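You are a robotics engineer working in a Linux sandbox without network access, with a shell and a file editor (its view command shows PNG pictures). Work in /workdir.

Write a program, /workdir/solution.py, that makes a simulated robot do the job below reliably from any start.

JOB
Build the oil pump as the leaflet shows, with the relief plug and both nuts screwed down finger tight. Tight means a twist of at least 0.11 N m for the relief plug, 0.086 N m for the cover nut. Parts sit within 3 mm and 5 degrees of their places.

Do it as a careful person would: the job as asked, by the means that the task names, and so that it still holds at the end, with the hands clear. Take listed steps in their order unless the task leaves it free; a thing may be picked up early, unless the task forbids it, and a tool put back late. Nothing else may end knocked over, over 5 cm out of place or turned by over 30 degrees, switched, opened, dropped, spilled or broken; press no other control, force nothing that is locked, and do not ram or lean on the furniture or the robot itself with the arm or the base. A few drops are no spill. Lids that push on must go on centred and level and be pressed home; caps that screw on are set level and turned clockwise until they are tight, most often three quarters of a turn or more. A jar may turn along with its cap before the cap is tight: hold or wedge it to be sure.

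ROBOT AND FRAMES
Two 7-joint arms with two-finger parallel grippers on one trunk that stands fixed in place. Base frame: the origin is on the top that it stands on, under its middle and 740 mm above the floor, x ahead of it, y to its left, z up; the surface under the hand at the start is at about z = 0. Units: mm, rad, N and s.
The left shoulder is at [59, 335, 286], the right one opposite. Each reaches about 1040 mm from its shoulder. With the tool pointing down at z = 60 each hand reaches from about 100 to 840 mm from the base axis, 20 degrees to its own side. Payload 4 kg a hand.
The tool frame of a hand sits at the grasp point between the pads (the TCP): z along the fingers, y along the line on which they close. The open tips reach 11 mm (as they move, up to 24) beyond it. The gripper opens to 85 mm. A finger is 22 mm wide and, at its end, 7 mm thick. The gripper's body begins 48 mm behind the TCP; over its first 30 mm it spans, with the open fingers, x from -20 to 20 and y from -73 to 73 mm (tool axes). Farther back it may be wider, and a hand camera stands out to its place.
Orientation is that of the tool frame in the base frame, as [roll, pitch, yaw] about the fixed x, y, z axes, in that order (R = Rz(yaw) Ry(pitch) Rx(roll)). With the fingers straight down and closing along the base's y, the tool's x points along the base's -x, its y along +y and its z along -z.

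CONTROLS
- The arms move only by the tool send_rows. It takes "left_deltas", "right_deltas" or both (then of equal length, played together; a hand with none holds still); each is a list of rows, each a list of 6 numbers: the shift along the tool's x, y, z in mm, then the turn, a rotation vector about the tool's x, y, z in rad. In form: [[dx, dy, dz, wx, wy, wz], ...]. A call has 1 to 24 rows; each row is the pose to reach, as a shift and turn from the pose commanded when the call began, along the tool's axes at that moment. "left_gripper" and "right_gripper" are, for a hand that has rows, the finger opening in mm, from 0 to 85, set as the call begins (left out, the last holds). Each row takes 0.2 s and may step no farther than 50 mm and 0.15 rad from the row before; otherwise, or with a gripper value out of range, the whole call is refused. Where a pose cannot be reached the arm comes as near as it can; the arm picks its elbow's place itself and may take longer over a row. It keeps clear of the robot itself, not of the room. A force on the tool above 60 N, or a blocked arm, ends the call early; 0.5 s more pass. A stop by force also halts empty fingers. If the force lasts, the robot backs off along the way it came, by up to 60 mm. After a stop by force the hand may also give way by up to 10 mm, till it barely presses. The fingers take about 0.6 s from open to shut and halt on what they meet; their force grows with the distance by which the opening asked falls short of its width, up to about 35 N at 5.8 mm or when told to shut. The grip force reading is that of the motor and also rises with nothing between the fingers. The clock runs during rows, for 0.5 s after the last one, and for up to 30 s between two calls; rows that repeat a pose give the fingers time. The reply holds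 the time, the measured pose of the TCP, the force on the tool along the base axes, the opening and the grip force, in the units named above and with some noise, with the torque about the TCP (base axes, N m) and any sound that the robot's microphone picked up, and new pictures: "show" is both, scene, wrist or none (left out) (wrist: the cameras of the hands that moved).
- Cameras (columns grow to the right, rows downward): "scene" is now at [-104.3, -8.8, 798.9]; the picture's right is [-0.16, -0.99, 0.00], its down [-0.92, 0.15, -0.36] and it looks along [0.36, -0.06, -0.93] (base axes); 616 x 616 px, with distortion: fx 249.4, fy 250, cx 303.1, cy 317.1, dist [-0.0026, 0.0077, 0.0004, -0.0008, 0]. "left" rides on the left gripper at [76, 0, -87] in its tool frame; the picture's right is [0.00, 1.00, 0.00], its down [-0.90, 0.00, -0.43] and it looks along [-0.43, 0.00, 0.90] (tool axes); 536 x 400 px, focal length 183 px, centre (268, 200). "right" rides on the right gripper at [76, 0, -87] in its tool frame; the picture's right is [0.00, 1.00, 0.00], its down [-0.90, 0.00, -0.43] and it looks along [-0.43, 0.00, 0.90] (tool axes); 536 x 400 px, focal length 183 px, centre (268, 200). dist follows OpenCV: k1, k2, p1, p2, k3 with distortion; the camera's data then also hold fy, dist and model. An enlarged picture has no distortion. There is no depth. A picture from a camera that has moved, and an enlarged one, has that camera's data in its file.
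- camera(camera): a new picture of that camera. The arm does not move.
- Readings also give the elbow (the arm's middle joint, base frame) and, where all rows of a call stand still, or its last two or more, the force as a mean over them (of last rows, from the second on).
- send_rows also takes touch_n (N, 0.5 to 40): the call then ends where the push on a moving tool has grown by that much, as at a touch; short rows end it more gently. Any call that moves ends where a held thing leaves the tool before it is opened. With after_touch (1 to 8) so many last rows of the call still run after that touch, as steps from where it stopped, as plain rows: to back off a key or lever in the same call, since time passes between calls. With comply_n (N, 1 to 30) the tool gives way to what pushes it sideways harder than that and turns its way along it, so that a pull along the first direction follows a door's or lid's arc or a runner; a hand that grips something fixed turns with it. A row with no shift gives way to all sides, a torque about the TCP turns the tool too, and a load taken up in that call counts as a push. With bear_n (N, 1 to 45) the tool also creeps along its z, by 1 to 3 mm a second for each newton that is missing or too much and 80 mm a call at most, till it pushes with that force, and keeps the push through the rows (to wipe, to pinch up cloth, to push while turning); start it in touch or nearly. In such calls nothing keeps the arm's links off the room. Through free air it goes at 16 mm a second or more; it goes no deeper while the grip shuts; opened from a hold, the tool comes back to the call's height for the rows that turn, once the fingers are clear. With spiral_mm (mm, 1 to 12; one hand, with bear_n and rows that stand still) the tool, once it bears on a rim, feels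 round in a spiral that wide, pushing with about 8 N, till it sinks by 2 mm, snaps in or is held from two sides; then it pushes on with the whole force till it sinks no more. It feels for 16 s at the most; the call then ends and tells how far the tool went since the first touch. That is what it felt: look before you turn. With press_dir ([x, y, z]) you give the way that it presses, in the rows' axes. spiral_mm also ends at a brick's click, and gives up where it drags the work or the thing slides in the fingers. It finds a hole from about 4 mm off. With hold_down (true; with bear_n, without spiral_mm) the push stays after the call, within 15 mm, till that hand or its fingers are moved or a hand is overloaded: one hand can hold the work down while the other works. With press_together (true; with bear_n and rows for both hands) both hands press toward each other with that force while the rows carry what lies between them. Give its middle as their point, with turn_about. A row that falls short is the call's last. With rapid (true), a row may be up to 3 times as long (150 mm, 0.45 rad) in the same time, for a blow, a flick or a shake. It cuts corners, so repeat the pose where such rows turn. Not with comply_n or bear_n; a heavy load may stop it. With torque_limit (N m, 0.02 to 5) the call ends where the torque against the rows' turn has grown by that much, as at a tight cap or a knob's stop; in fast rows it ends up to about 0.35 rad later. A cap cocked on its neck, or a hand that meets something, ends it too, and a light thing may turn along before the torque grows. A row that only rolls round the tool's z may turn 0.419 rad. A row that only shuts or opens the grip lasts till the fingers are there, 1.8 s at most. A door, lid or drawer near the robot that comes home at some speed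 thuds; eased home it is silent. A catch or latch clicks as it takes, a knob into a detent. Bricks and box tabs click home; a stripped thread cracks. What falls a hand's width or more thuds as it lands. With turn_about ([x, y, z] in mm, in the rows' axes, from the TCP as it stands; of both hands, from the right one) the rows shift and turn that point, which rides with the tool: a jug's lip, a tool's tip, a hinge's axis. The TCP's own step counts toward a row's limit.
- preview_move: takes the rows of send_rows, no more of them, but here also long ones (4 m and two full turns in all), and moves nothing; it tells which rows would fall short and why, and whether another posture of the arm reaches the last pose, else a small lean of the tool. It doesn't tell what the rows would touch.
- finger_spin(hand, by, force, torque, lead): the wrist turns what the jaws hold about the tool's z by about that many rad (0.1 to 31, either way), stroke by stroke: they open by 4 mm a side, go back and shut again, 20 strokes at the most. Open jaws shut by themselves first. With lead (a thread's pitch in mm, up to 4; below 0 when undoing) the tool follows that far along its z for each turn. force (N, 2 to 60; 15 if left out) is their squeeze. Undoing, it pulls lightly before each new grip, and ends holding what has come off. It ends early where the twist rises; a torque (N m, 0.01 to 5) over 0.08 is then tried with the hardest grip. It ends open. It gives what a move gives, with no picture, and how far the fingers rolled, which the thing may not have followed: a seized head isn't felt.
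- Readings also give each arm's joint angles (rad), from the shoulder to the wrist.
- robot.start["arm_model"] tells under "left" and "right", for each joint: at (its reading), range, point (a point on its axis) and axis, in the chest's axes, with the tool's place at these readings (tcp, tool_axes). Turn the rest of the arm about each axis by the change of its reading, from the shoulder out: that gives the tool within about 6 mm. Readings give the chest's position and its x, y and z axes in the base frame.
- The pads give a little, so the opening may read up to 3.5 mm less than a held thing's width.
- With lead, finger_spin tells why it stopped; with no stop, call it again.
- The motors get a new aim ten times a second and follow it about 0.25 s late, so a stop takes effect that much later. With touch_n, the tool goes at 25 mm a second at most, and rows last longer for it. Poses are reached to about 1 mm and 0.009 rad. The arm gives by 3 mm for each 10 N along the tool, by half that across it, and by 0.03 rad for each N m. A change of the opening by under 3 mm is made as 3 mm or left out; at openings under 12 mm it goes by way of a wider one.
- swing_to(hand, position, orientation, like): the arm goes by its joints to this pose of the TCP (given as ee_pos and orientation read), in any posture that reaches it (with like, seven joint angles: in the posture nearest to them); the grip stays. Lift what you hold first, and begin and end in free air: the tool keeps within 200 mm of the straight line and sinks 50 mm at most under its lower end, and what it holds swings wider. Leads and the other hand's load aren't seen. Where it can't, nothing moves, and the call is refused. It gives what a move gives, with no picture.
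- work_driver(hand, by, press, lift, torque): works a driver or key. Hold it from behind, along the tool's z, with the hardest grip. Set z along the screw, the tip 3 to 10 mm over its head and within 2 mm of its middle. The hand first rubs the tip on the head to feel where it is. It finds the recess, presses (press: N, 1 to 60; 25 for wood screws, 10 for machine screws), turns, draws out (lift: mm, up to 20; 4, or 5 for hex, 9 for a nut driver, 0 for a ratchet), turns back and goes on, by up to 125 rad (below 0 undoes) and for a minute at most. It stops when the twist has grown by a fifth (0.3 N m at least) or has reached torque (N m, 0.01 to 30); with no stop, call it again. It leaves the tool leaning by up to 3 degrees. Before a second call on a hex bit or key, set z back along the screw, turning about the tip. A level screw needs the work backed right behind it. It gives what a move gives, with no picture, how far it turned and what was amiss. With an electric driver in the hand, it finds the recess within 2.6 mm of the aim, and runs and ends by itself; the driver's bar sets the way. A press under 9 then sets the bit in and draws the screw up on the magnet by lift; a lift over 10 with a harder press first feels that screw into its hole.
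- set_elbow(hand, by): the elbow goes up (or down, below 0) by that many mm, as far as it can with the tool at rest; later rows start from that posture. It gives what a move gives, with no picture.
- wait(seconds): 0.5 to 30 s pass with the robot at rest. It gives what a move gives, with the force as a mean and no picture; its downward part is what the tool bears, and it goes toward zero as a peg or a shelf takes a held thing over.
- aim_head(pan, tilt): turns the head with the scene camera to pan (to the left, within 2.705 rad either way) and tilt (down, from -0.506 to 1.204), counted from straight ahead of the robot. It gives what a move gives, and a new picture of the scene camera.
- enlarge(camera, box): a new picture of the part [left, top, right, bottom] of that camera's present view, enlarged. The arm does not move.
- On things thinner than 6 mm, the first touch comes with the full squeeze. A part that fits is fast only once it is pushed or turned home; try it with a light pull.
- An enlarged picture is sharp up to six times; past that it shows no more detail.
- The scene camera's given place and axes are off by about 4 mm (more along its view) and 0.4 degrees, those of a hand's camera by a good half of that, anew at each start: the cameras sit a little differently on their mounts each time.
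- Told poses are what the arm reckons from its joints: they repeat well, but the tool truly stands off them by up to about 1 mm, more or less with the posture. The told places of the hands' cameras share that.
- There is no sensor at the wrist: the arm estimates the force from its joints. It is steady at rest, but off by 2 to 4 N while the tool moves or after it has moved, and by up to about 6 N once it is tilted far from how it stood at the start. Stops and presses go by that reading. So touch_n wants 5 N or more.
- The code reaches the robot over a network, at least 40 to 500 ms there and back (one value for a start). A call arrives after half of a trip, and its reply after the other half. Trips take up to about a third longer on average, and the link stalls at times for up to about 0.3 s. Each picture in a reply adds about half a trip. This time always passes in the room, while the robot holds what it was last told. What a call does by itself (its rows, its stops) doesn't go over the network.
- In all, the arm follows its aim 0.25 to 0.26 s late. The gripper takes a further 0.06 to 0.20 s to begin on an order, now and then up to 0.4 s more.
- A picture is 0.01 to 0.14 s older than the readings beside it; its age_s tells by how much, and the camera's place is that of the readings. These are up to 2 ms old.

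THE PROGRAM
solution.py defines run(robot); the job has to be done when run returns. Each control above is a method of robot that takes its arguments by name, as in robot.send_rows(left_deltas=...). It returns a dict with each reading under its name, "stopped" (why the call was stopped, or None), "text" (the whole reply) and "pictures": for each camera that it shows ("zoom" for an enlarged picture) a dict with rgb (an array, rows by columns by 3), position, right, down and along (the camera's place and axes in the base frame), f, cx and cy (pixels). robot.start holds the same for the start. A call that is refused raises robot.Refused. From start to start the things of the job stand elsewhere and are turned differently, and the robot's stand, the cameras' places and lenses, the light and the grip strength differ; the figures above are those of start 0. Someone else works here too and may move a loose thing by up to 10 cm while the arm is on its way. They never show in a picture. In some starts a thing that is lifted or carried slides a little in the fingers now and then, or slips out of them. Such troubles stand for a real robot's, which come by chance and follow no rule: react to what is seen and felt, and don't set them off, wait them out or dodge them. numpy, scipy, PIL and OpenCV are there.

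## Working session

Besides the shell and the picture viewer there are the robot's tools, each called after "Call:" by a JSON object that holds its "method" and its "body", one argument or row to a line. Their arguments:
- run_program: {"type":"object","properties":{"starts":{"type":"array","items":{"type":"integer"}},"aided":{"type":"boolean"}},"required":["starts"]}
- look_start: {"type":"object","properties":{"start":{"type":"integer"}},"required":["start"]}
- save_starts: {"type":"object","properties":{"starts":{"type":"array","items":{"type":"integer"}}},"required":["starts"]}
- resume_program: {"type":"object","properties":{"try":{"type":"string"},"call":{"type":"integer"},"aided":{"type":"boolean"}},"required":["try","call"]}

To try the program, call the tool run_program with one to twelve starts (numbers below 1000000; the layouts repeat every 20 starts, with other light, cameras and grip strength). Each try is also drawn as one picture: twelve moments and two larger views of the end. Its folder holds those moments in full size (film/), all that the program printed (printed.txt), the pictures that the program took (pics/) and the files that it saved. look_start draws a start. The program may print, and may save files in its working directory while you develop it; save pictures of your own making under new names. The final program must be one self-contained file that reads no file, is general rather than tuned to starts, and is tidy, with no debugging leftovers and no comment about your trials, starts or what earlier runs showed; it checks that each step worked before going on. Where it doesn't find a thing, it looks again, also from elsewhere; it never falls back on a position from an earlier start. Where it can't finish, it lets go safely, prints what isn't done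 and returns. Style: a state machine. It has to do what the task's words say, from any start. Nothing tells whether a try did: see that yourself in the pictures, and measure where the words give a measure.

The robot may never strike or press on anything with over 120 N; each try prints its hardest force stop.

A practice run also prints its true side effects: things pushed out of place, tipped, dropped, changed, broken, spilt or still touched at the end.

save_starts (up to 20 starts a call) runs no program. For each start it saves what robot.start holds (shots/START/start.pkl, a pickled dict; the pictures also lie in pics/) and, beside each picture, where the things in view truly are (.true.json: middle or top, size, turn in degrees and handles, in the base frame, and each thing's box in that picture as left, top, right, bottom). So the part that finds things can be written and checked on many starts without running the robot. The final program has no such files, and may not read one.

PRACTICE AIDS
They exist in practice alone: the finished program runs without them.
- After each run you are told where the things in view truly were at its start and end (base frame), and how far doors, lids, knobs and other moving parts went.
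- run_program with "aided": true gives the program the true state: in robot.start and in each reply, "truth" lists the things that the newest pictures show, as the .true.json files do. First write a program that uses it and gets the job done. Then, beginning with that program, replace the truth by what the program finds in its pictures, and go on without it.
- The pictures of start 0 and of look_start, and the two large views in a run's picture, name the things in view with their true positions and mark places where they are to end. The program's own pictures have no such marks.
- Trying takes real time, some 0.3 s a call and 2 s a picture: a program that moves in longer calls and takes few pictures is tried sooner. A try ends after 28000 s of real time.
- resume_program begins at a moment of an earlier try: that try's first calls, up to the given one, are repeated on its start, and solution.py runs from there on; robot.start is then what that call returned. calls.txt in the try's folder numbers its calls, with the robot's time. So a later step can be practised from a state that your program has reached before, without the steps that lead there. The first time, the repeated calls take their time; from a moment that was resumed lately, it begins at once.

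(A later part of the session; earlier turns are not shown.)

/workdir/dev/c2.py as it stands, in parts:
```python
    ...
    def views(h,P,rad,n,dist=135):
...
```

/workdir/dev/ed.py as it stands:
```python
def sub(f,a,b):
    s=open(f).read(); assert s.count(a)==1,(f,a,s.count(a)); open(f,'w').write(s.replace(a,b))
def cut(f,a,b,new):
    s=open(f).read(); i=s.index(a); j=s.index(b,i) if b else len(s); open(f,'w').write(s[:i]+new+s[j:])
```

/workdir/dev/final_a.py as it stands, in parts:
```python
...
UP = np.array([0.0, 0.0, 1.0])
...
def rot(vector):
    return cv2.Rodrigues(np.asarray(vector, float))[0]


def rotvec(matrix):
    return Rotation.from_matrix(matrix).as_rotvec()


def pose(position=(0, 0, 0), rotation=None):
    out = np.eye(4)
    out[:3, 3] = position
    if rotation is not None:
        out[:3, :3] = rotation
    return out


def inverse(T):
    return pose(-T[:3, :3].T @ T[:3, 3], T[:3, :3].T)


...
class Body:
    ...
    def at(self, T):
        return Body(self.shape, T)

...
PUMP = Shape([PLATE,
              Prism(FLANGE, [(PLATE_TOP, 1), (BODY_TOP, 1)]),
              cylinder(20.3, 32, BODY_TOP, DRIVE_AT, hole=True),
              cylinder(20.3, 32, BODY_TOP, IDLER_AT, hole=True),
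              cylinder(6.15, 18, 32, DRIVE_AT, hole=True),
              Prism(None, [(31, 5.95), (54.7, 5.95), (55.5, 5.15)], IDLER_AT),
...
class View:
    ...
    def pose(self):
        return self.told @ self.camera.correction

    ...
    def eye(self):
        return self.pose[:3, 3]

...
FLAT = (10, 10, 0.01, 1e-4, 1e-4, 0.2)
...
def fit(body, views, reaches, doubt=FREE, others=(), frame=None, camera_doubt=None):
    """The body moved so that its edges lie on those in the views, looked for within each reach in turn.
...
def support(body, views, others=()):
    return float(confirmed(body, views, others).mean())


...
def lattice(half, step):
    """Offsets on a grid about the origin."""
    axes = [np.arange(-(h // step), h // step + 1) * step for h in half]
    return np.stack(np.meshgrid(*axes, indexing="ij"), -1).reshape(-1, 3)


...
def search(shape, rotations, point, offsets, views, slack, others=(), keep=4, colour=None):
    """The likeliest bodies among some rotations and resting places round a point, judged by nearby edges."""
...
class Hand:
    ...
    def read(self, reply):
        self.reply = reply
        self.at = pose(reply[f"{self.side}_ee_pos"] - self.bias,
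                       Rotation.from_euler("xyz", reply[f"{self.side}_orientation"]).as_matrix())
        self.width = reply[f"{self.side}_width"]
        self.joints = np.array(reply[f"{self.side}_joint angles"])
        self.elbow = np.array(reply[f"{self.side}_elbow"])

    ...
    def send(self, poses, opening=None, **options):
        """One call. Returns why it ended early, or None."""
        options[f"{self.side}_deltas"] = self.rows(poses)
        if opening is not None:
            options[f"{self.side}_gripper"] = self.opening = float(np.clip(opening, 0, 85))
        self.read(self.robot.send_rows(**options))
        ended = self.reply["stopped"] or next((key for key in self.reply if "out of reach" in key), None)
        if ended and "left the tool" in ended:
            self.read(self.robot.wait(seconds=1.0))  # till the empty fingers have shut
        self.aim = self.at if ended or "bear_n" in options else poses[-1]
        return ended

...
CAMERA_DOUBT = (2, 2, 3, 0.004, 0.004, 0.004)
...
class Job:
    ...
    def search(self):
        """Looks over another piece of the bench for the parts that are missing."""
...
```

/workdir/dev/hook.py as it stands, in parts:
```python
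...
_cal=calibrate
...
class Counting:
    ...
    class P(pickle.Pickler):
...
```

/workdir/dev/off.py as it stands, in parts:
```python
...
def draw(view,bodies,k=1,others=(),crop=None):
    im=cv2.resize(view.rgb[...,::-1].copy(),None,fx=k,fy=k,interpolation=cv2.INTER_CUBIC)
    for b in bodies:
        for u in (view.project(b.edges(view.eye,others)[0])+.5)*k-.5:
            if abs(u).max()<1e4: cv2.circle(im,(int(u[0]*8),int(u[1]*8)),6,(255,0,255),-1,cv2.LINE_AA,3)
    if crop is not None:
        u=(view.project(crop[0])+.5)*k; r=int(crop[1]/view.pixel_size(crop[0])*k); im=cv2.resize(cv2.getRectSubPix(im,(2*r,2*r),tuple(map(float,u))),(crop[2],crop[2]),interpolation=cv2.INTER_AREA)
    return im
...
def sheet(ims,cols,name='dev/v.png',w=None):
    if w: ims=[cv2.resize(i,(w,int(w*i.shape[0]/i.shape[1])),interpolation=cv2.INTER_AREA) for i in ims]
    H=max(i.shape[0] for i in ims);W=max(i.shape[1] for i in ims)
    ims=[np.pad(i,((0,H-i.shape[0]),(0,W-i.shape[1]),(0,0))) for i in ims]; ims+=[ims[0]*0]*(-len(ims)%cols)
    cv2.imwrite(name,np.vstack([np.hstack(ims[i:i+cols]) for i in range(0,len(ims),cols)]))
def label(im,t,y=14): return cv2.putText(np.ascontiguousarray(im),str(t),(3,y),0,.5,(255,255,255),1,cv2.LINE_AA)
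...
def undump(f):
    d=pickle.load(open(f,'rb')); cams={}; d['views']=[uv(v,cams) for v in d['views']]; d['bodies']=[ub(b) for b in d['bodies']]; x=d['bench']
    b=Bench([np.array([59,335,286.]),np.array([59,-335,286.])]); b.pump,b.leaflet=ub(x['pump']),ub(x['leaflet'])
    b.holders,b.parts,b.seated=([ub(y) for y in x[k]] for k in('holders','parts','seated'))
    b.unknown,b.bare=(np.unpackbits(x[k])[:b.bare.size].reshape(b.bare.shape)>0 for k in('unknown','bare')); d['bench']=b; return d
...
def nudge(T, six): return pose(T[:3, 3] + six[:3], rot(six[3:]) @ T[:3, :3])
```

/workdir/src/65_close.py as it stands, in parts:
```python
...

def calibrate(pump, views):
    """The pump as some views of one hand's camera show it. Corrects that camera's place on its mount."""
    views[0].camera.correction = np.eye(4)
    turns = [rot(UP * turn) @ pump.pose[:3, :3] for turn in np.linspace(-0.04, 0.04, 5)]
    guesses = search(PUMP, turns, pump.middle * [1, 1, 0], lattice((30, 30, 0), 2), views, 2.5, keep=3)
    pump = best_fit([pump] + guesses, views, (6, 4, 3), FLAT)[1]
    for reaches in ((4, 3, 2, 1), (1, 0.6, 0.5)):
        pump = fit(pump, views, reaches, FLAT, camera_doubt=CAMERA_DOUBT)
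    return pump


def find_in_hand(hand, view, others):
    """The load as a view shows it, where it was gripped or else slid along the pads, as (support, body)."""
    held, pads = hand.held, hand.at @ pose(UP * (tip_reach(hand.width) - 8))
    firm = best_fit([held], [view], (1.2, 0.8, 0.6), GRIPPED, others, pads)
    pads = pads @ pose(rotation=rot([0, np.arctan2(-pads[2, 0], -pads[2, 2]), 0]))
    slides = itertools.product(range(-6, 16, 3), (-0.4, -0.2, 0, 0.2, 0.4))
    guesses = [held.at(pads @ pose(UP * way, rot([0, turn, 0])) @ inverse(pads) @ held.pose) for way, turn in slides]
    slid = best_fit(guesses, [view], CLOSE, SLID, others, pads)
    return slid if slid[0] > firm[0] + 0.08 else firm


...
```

```bash
cd /workdir && grep " cal " runs/046_start145/log.txt; cat > dev/t13.py <<'E'
exec(open('dev/off.py').read())
np.set_printoptions(precision=2,suppress=True,linewidth=200)
d=undump(sorted(glob.glob('runs/046_start145/v*_cal.pkl'))[-1]); b=d['bodies'][0]; V=d['views']; P=d['bench'].pump
sheet([draw(v,[b]) for v in V],2)
for z in (-12,-9,-6,-3,0,3,6,9,12):
    V[0].camera.correction=pose([0,0,z]); p=P
    for reaches in ((6,4,3),(4, 3, 2, 1), (1, 0.6, 0.5)): p=fit(p,V,reaches,FLAT,camera_doubt=CAMERA_DOUBT)
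    c=V[0].camera.correction; print(z,p.middle-P.middle,round(support(p,V),2),c[:3,3],np.degrees(rotvec(c[:3,:3])))
E
python dev/t13.py
```

```text
  52.8   cal 7 [300.09  29.26  -0.01] -90.05 0.77 [ 2.11  0.15 -1.7 ] [-0.13 -0.02  0.06]
  83.1   cal 12 [302.17  26.51   0.  ] -90.31 0.38 [0.92 0.38 3.88] [-0.04  0.07  0.02]
-12 [0.01 0.84 0.  ] 0.77 [4.57 0.19 3.96] [-0.09  0.22 -0.06]
-9 [0.01 0.84 0.  ] 0.77 [4.56 0.18 3.96] [-0.09  0.22 -0.06]
-6 [0.01 0.84 0.  ] 0.77 [4.56 0.18 3.96] [-0.09  0.22 -0.06]
-3 [0.   0.84 0.  ] 0.77 [4.57 0.18 3.97] [-0.09  0.22 -0.06]
0 [0.   0.84 0.  ] 0.77 [4.57 0.19 3.96] [-0.09  0.22 -0.06]
3 [0.01 0.84 0.  ] 0.77 [4.56 0.18 3.96] [-0.09  0.22 -0.06]
6 [0.01 0.84 0.  ] 0.77 [4.57 0.19 3.96] [-0.09  0.22 -0.06]
9 [0.01 0.83 0.  ] 0.77 [4.57 0.18 3.96] [-0.09  0.22 -0.06]
12 [0.01 0.84 0.  ] 0.77 [4.56 0.19 3.96] [-0.09  0.22 -0.06]
```

View /workdir/dev/v.png

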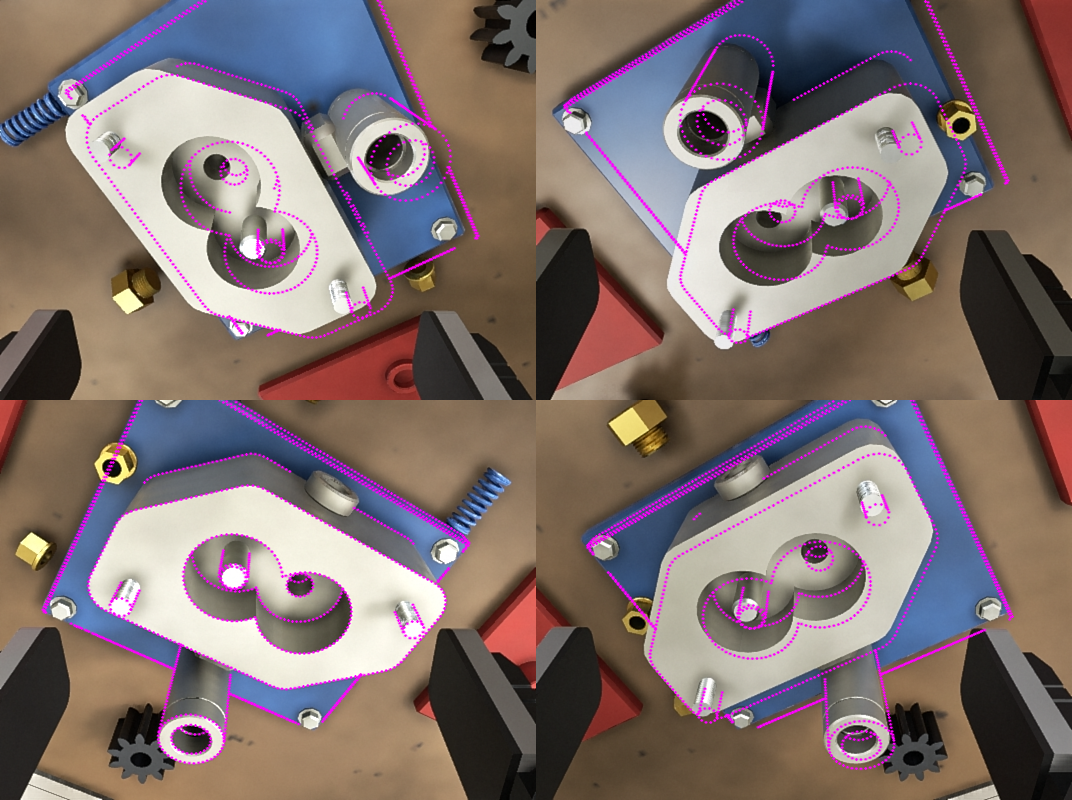

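```bash
cd /workdir && python - <<'E'
exec(open('dev/ed.py').read())
cut('src/65_close.py','def calibrate(','def find_in_hand','''def calibrate(pump, views):
    """The pump as some views of one hand's camera show it. Corrects that camera's place on its mount."""
    camera, results = views[0].camera, []
    turns = [rot(UP * turn) @ pump.pose[:3, :3] for turn in (-0.025, 0, 0.025)]
    for offset in lattice((5, 5, 0), 5):
        camera.correction = pose(offset)
        found = search(PUMP, turns, pump.middle * [1, 1, 0], lattice((30, 30, 0), 2), views, 3.0, keep=1)[0]
        for reaches in ((8, 6, 4), (4, 3, 2, 1), (1, 0.6, 0.5)):
            found = fit(found, views, reaches, FLAT, camera_doubt=CAMERA_DOUBT)
        results.append((support(found, views), found, camera.correction))
    _, pump, camera.correction = max(results, key=lambda entry: entry[0])
    return pump


''')
E
cat > dev/t11.py <<'E'
exec(open('dev/off.py').read())
np.set_printoptions(precision=2,suppress=True,linewidth=200)
rng=np.random.default_rng(int(sys.argv[1]))
fs=[f for r in sorted(glob.glob('runs/03[78]*')+glob.glob('runs/04[06]*')) for f in sorted(glob.glob(r+'/v*_cal.pkl'))[:2]]
for f in fs[int(sys.argv[1])%2::2]:
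        d=undump(f); b=d['bodies'][0]; p=d['bench'].pump; V=d['views']
        s0=support(b,V); c0=V[0].camera.correction.copy()
        E=pose(rng.uniform(-8,8,3)*[1,1,1.2],rot(rng.normal(0,.004,3))) if s0>.5 else c0*0+np.eye(4)
        if s0>.5:
            for v in V: v.told=v.told@c0@inverse(E)
        p=p.at(nudge(p.pose,np.r_[rng.uniform(-12,12,2),0,0,0,rng.uniform(-.02,.02)]))
        t=time.time(); n=calibrate(p,V); c=V[0].camera.correction
        print(f[5:17],n.middle-b.middle,round(s0,2),round(support(n,V),2),E[:3,3],c[:3,3]-E[:3,3],round(time.time()-t,1))
E
(OMP_NUM_THREADS=1 python dev/t11.py 0 > /tmp/a0 & OMP_NUM_THREADS=1 python dev/t11.py 1 > /tmp/a1; wait); cat /tmp/a0 /tmp/a1
```

```text
037_start11/ [ 0.    0.01 -0.  ] 0.8 0.8 [ 2.19 -3.68 -8.81] [-0.64  0.09  0.1 ] 4.9
037_start15/ [ 0.04 -0.04 -0.01] 0.78 0.75 [ 6.96  5.05 -9.55] [-0.76  0.39  0.22] 5.1
037_start18/ [-0.02  0.01 -0.  ] 0.74 0.74 [-3.2  -1.24 -9.06] [-0.1  -0.45  0.19] 4.4
037_start2/v [ 0.01  0.   -0.  ] 0.74 0.75 [7.69 2.97 2.89] [-1.28 -0.07  0.1 ] 4.5
037_start5/v [-0.    0.05  0.  ] 0.76 0.75 [-0.23  6.23  8.33] [-0.34 -1.35  0.07] 4.6
037_start9/v [-0.01 -0.09 -0.  ] 0.61 0.6 [ 6.24 -4.37  2.37] [-0.45 -0.07 -0.02] 4.8
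038_start10/ [ 0.01  0.   -0.01] 0.75 0.75 [-2.62 -5.6  -0.95] [-0.66  0.25 -0.02] 4.5
038_start12/ [0.01 0.05 0.  ] 0.77 0.77 [ 1.29 -3.22  3.3 ] [ 0.43 -0.43 -0.04] 4.4
038_start13/ [ 0.12 -0.14 -0.  ] 0.76 0.74 [-0.95  7.27 -0.  ] [ 1.17 -0.94  0.15] 4.3
038_start14/ [ 0.01 -0.02  0.  ] 0.8 0.8 [-0.04  0.47  5.49] [-0.44  0.11 -0.13] 4.4
038_start16/ [-0.02 -0.04 -0.01] 0.75 0.73 [ 6.84  7.49 -9.32] [-0.86 -1.95  1.06] 4.4
038_start17/ [-0.   -0.    0.01] 0.79 0.79 [ 5.16 -0.32 -5.14] [-0.17 -0.17  0.03] 4.4
038_start19/ [0.01 0.01 0.  ] 0.76 0.76 [-7.35  3.71  2.2 ] [ 0.25 -0.21  0.04] 4.4
038_start3/v [ 0.03 -0.02  0.  ] 0.77 0.75 [-6.94  5.46 -8.32] [ 1.34 -0.85  0.32] 4.7
040_start120 [ 0.02  0.04 -0.01] 0.74 0.74 [ 6.21 -4.39 -7.21] [-0.52  0.14  0.18] 4.2
040_start121 [-0.04  0.04  0.01] 0.73 0.71 [-1.39  5.09  2.43] [ 0.87 -1.04  0.09] 3.7
040_start124 [ 0.07 -0.11  0.01] 0.79 0.78 [-1.5   6.56 -8.77] [ 0.14 -0.82  0.18] 3.5
040_start126 [-0.03 -0.03  0.  ] 0.74 0.73 [ 2.44 -3.62  3.89] [ 0.3   0.55 -0.09] 3.7
040_start127 [ 0.04  0.06 -0.  ] 0.75 0.75 [-0.18  7.62  5.29] [-0.13 -0.76 -0.  ] 3.6
040_start128 [-0.07  0.04  0.01] 0.77 0.77 [ 7.92 -2.94 -6.09] [-0.17 -0.04  0.21] 3.6
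040_start129 [ 0.01  0.02 -0.01] 0.76 0.75 [ 5.77 -4.05 -6.89] [-1.27  0.32  0.1 ] 3.3
040_start137 [-0.02  0.03  0.  ] 0.75 0.74 [ 1.25 -4.89  0.5 ] [-0.97  0.61 -0.05] 3.3
040_start138 [-6.18 -3.81  0.  ] 0.22 0.75 [0. 0. 0.] [-0.9  -2.49  3.2 ] 3.5
040_start139 [ 0.02  0.   -0.  ] 0.73 0.72 [-5.    2.76 -5.85] [-0.25  0.04  0.19] 3.4
046_start145 [-0.04 -0.06  0.01] 0.77 0.78 [-5.16 -1.79 -8.39] [1.55 0.24 0.16] 3.4
037_start11/ [-0.    0.02 -0.  ] 0.79 0.79 [ 0.19  7.21 -6.83] [ 0.36 -0.37  0.26] 4.9
037_start15/ [-0.03 -0.08 -0.  ] 0.75 0.75 [-7.56  4.06  0.73] [ 0.73  0.01 -0.07] 4.7
037_start18/ [0.03 0.03 0.  ] 0.73 0.73 [-4.74 -3.8   4.81] [ 1.38  0.64 -0.16] 4.5
037_start2/v [-0.04  0.03  0.  ] 0.73 0.71 [-3.57 -5.43  9.02] [ 1.53  0.68 -0.15] 4.9
037_start5/v [ 0.06 -0.1   0.01] 0.79 0.79 [-7.37  0.46 -0.78] [ 0.91 -0.07  0.  ] 4.7
037_start9/v [-0.01 -0.   -0.01] 0.77 0.77 [0.15 0.17 4.86] [ 0.16  0.18 -0.01] 4.8
038_start10/ [-0.04 -0.13  0.  ] 0.79 0.79 [-4.94 -6.7   6.82] [ 0.77  0.34 -0.14] 4.4
038_start12/ [-0.02  0.08  0.  ] 0.8 0.79 [ 3.52  5.37 -4.19] [-0.33 -0.55  0.13] 4.4
038_start13/ [ 0.01 -0.01  0.  ] 0.77 0.77 [ 6.32 -1.24  1.72] [-0.31  0.06 -0.04] 4.3
038_start14/ [ 0.04 -0.    0.  ] 0.72 0.73 [-4.07  4.3  -5.54] [0.95 0.13 0.09] 4.4
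038_start16/ [ 0.01  0.1  -0.  ] 0.77 0.78 [ 3.06 -5.14 -1.99] [-0.66  0.62 -0.1 ] 4.3
038_start17/ [-0.02 -0.02  0.01] 0.77 0.77 [ 3.6   2.46 -1.32] [-0.51 -0.76  0.24] 4.8
038_start19/ [-0.09  0.09  0.01] 0.71 0.71 [ 7.94 -4.11 -4.67] [-1.09  1.12 -0.15] 4.8
038_start3/v [ 0.01 -0.05  0.01] 0.73 0.72 [-1.27  2.64 -0.85] [ 1.13 -0.6   0.1 ] 4.7
040_start120 [-0.03 -0.    0.  ] 0.77 0.77 [-6.24 -4.75 -4.15] [0.44 0.89 0.04] 3.9
040_start121 [-0.   -0.06  0.02] 0.79 0.79 [4.15 1.55 8.02] [-0.33  0.35 -0.14] 3.7
040_start124 [ 0.02 -0.02  0.02] 0.78 0.79 [ 0.1   4.56 -3.94] [ 0.31 -0.38  0.12] 3.6
040_start126 [-0.05  0.04  0.  ] 0.73 0.71 [ 5.55 -6.01  4.48] [-1.03  0.94 -0.51] 3.6
040_start127 [ 0.02  0.06 -0.01] 0.75 0.75 [2.   3.1  0.41] [-0.27  0.01  0.02] 3.6
040_start128 [ 0.02 -0.01  0.01] 0.72 0.73 [-2.24  2.26 -2.29] [ 0.36 -0.08  0.01] 3.5
040_start129 [ 0.01 -0.03 -0.02] 0.72 0.72 [ 3.97 -0.92 -5.58] [-0.31 -0.29  0.12] 3.4
040_start137 [0.01 0.   0.01] 0.76 0.76 [1.69 4.9  2.5 ] [ 0.13  0.22 -0.01] 3.4
040_start138 [-6.17 -4.1   0.  ] 0.22 0.75 [0. 0. 0.] [-1.15 -2.69  3.05] 3.4
040_start139 [ 0.02  0.01 -0.01] 0.78 0.78 [-1.8   4.67  2.02] [ 1.27 -1.27  0.28] 3.3
046_start145 [-2.08  3.68 -0.  ] 0.38 0.77 [0. 0. 0.] [4.56 0.2  3.95] 3.3
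```

```bash
cd /workdir && python - <<'E'
exec(open('dev/off.py').read())
fs=sorted(glob.glob('runs/045_start155/pics/*zoom*.png'))
print(len(fs)); print([f.split('/')[-1][:3] for f in fs])
E
grep -v "preview" runs/045_start155/calls.txt | awk '{print $1":"$2":"$4}' | sed -n 120,330p | tr '\n' ' ' | sed 's/send_rows/S/g; s/enlarge/E/g' | cut -c1-3500
```

```text
148
['007', '008', '009', '010', '011', '012', '013', '017', '021', '027', '032', '034', '044', '047', '053', '057', '058', '062', '063', '067', '068', '072', '073', '074', '078', '081', '085', '093', '094', '097', '102', '106', '109', '113', '122', '123', '126', '131', '135', '140', '143', '149', '150', '151', '152', '153', '154', '155', '159', '162', '166', '170', '173', '176', '180', '183', '186', '190', '193', '196', '201', '206', '216', '219', '227', '233', '242', '247', '250', '263', '266', '269', '273', '292', '295', '299', '307', '312', '320', '323', '327', '336', '341', '348', '353', '356', '360', '365', '372', '377', '380', '383', '388', '395', '399', '402', '406', '411', '418', '421', '425', '428', '433', '440', '443', '446', '450', '455', '462', '465', '468', '472', '478', '485', '488', '491', '495', '500', '508', '511', '514', '518', '523', '530', '533', '537', '541', '546', '553', '556', '559', '563', '569', '576', '579', '582', '586', '591', '598', '602', '605', '609', '614', '621', '624', '627', '631', '637']
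162:353.9:S 163:354.2:E 165:364.4:S 166:368.6:S 167:368.9:E 168:372.1:S 169:373.6:S 171:377.1:S 172:377.4:E 173:380.6:S 174:384.2:S 175:385.1:S 176:386.3:S 177:387.8:S 179:390.5:S 180:391.9:S 181:392.3:E 183:396.9:S 184:397.2:E 186:404.8:S 187:407.4:swing_to 189:412.4:S 190:416.4:S 191:416.8:E 192:420.1:S 193:421.9:S 195:427.3:S 196:427.6:E 197:430.4:S 198:433.3:S 199:434.3:S 200:436.0:S 201:437.6:S 203:440.1:S 204:441.4:S 205:441.7:E 207:446.6:S 208:450.7:S 209:450.9:E 211:456.8:S 212:457.0:E 213:460.3:S 214:461.5:S 216:463.5:S 217:465.3:wait 219:469.6:S 220:472.8:S 221:479.9:swing_to 223:484.4:S 224:484.7:E 226:487.6:S 227:487.9:E 229:492.3:S 230:492.6:E 232:497.5:S 233:501.9:S 234:502.1:E 236:514.2:S 237:517.2:S 238:519.6:swing_to 240:524.9:S 241:529.4:S 242:532.4:S 243:534.1:S 244:535.1:S 245:537.6:S 246:538.6:S 247:540.2:S 249:543.5:S 250:545.1:S 251:545.3:E 253:549.9:S 254:550.1:E 256:554.7:S 257:558.6:S 258:558.9:E 260:567.3:S 261:570.8:S 262:577.0:swing_to 264:582.5:S 265:582.7:E 266:586.2:S 267:587.4:S 269:591.7:S 270:592.0:E 271:594.2:S 272:595.5:S 273:597.0:S 275:600.2:S 276:601.5:S 277:601.8:E 279:606.3:S 280:606.6:E 282:612.0:S 283:616.6:S 284:616.9:E 286:624.4:S 287:627.5:S 288:633.8:swing_to 290:639.1:S 291:643.4:S 292:643.7:E 293:647.0:S 294:648.7:S 296:651.1:S 297:651.4:E 298:653.6:S 299:654.7:S 300:656.3:S 302:659.5:S 303:661.2:S 304:661.5:E 306:666.8:S 307:671.4:S 308:671.6:E 310:676.3:S 311:676.5:E 313:684.4:S 314:688.1:S 315:688.4:E 316:691.7:S 317:693.0:S 319:695.5:S 320:695.8:E 321:697.9:S 322:699.1:S 323:700.6:S 325:703.8:S 326:705.4:S 327:705.7:E 329:711.1:S 330:715.6:S 331:716.0:E 333:720.5:S 334:720.7:E 336:726.9:S 337:727.1:E 338:730.4:S 339:731.6:S 341:734.7:S 342:735.0:E 343:737.1:S 344:738.4:S 345:739.8:S 347:742.9:S 348:744.5:S 349:744.7:E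 351:749.3:S 352:749.5:E 354:754.1:S 355:754.4:E 357:762.1:S 358:765.8:S 359:766.1:E 360:769.4:S 361:770.7:S 363:773.3:S 364:773.6:E 365:775.7:S 366:776.9:S 367:778.3:S 369:781.5:S 370:783.0:S 371:783.3:E 373:787.9:S 374:788.1:E 376:792.6:S 377:792.9:E 379:799.1:S 380:799.4:E 381:802.7:S 382:804.1:S 384:807.2:S 385:807.4:E 386:809.6:S 387:810.9:S 388:812.2:S 390:815.8:S 391:817.3:S 392:817.6:E 394:822.2:S 395:822.5:E 397:827.0:S 398:827.3:E 400:834.0:S 401:834.2:E 402:837.5:S 403:838.7:S 405:842.0:S 406:842.3:E 407:844.4:S 408:845.6:S 409:846.9:S 411:850.0:S 412:851.4:S 413:851.6:E 415:856.1:S 416:856.5:E 418:861.0:S 419:861.3:E 421:868.7:S 422:872.5:S 423:872.8:E 424:876.0:S 425:877.4:S 427:879.8:S 428:880.1:E 429:882.2:S 430:883.4:S 431:884.8:S 433:887.9:S 
```

View /workdir/runs/045_start155/film.png

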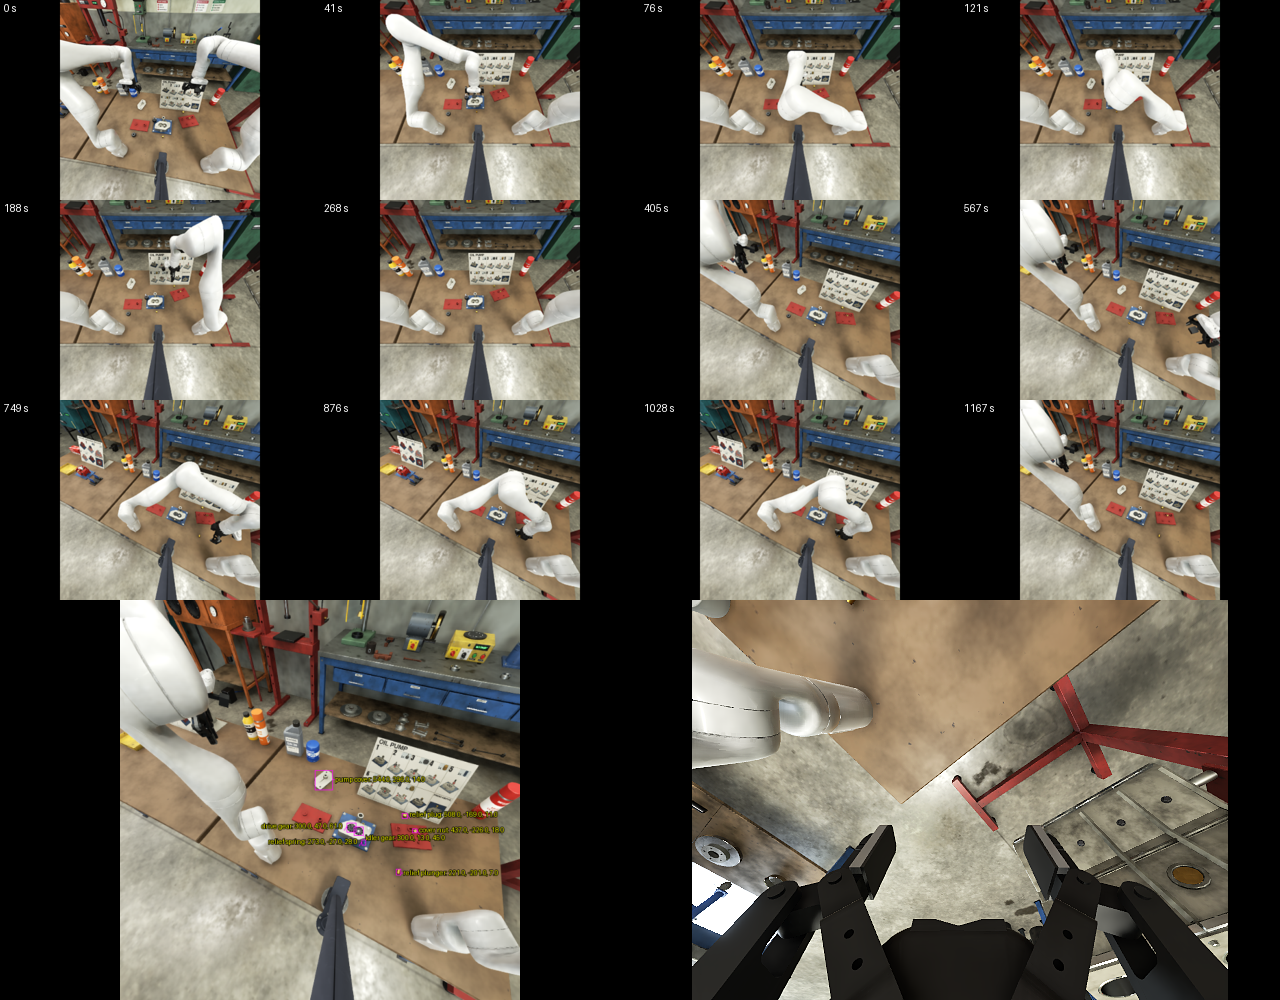

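```bash
cd /workdir && python - <<'E'
exec(open('dev/off.py').read())
fs=sorted(glob.glob('runs/045_start155/pics/*zoom*.png'))
fs=[f for f in fs if 227<=int(f.split('/')[-1][:3])<=425]
sheet([label(cv2.imread(f),f.split('/')[-1][:3]) for f in fs],7,w=260)
E
```

```text
(no output)
```

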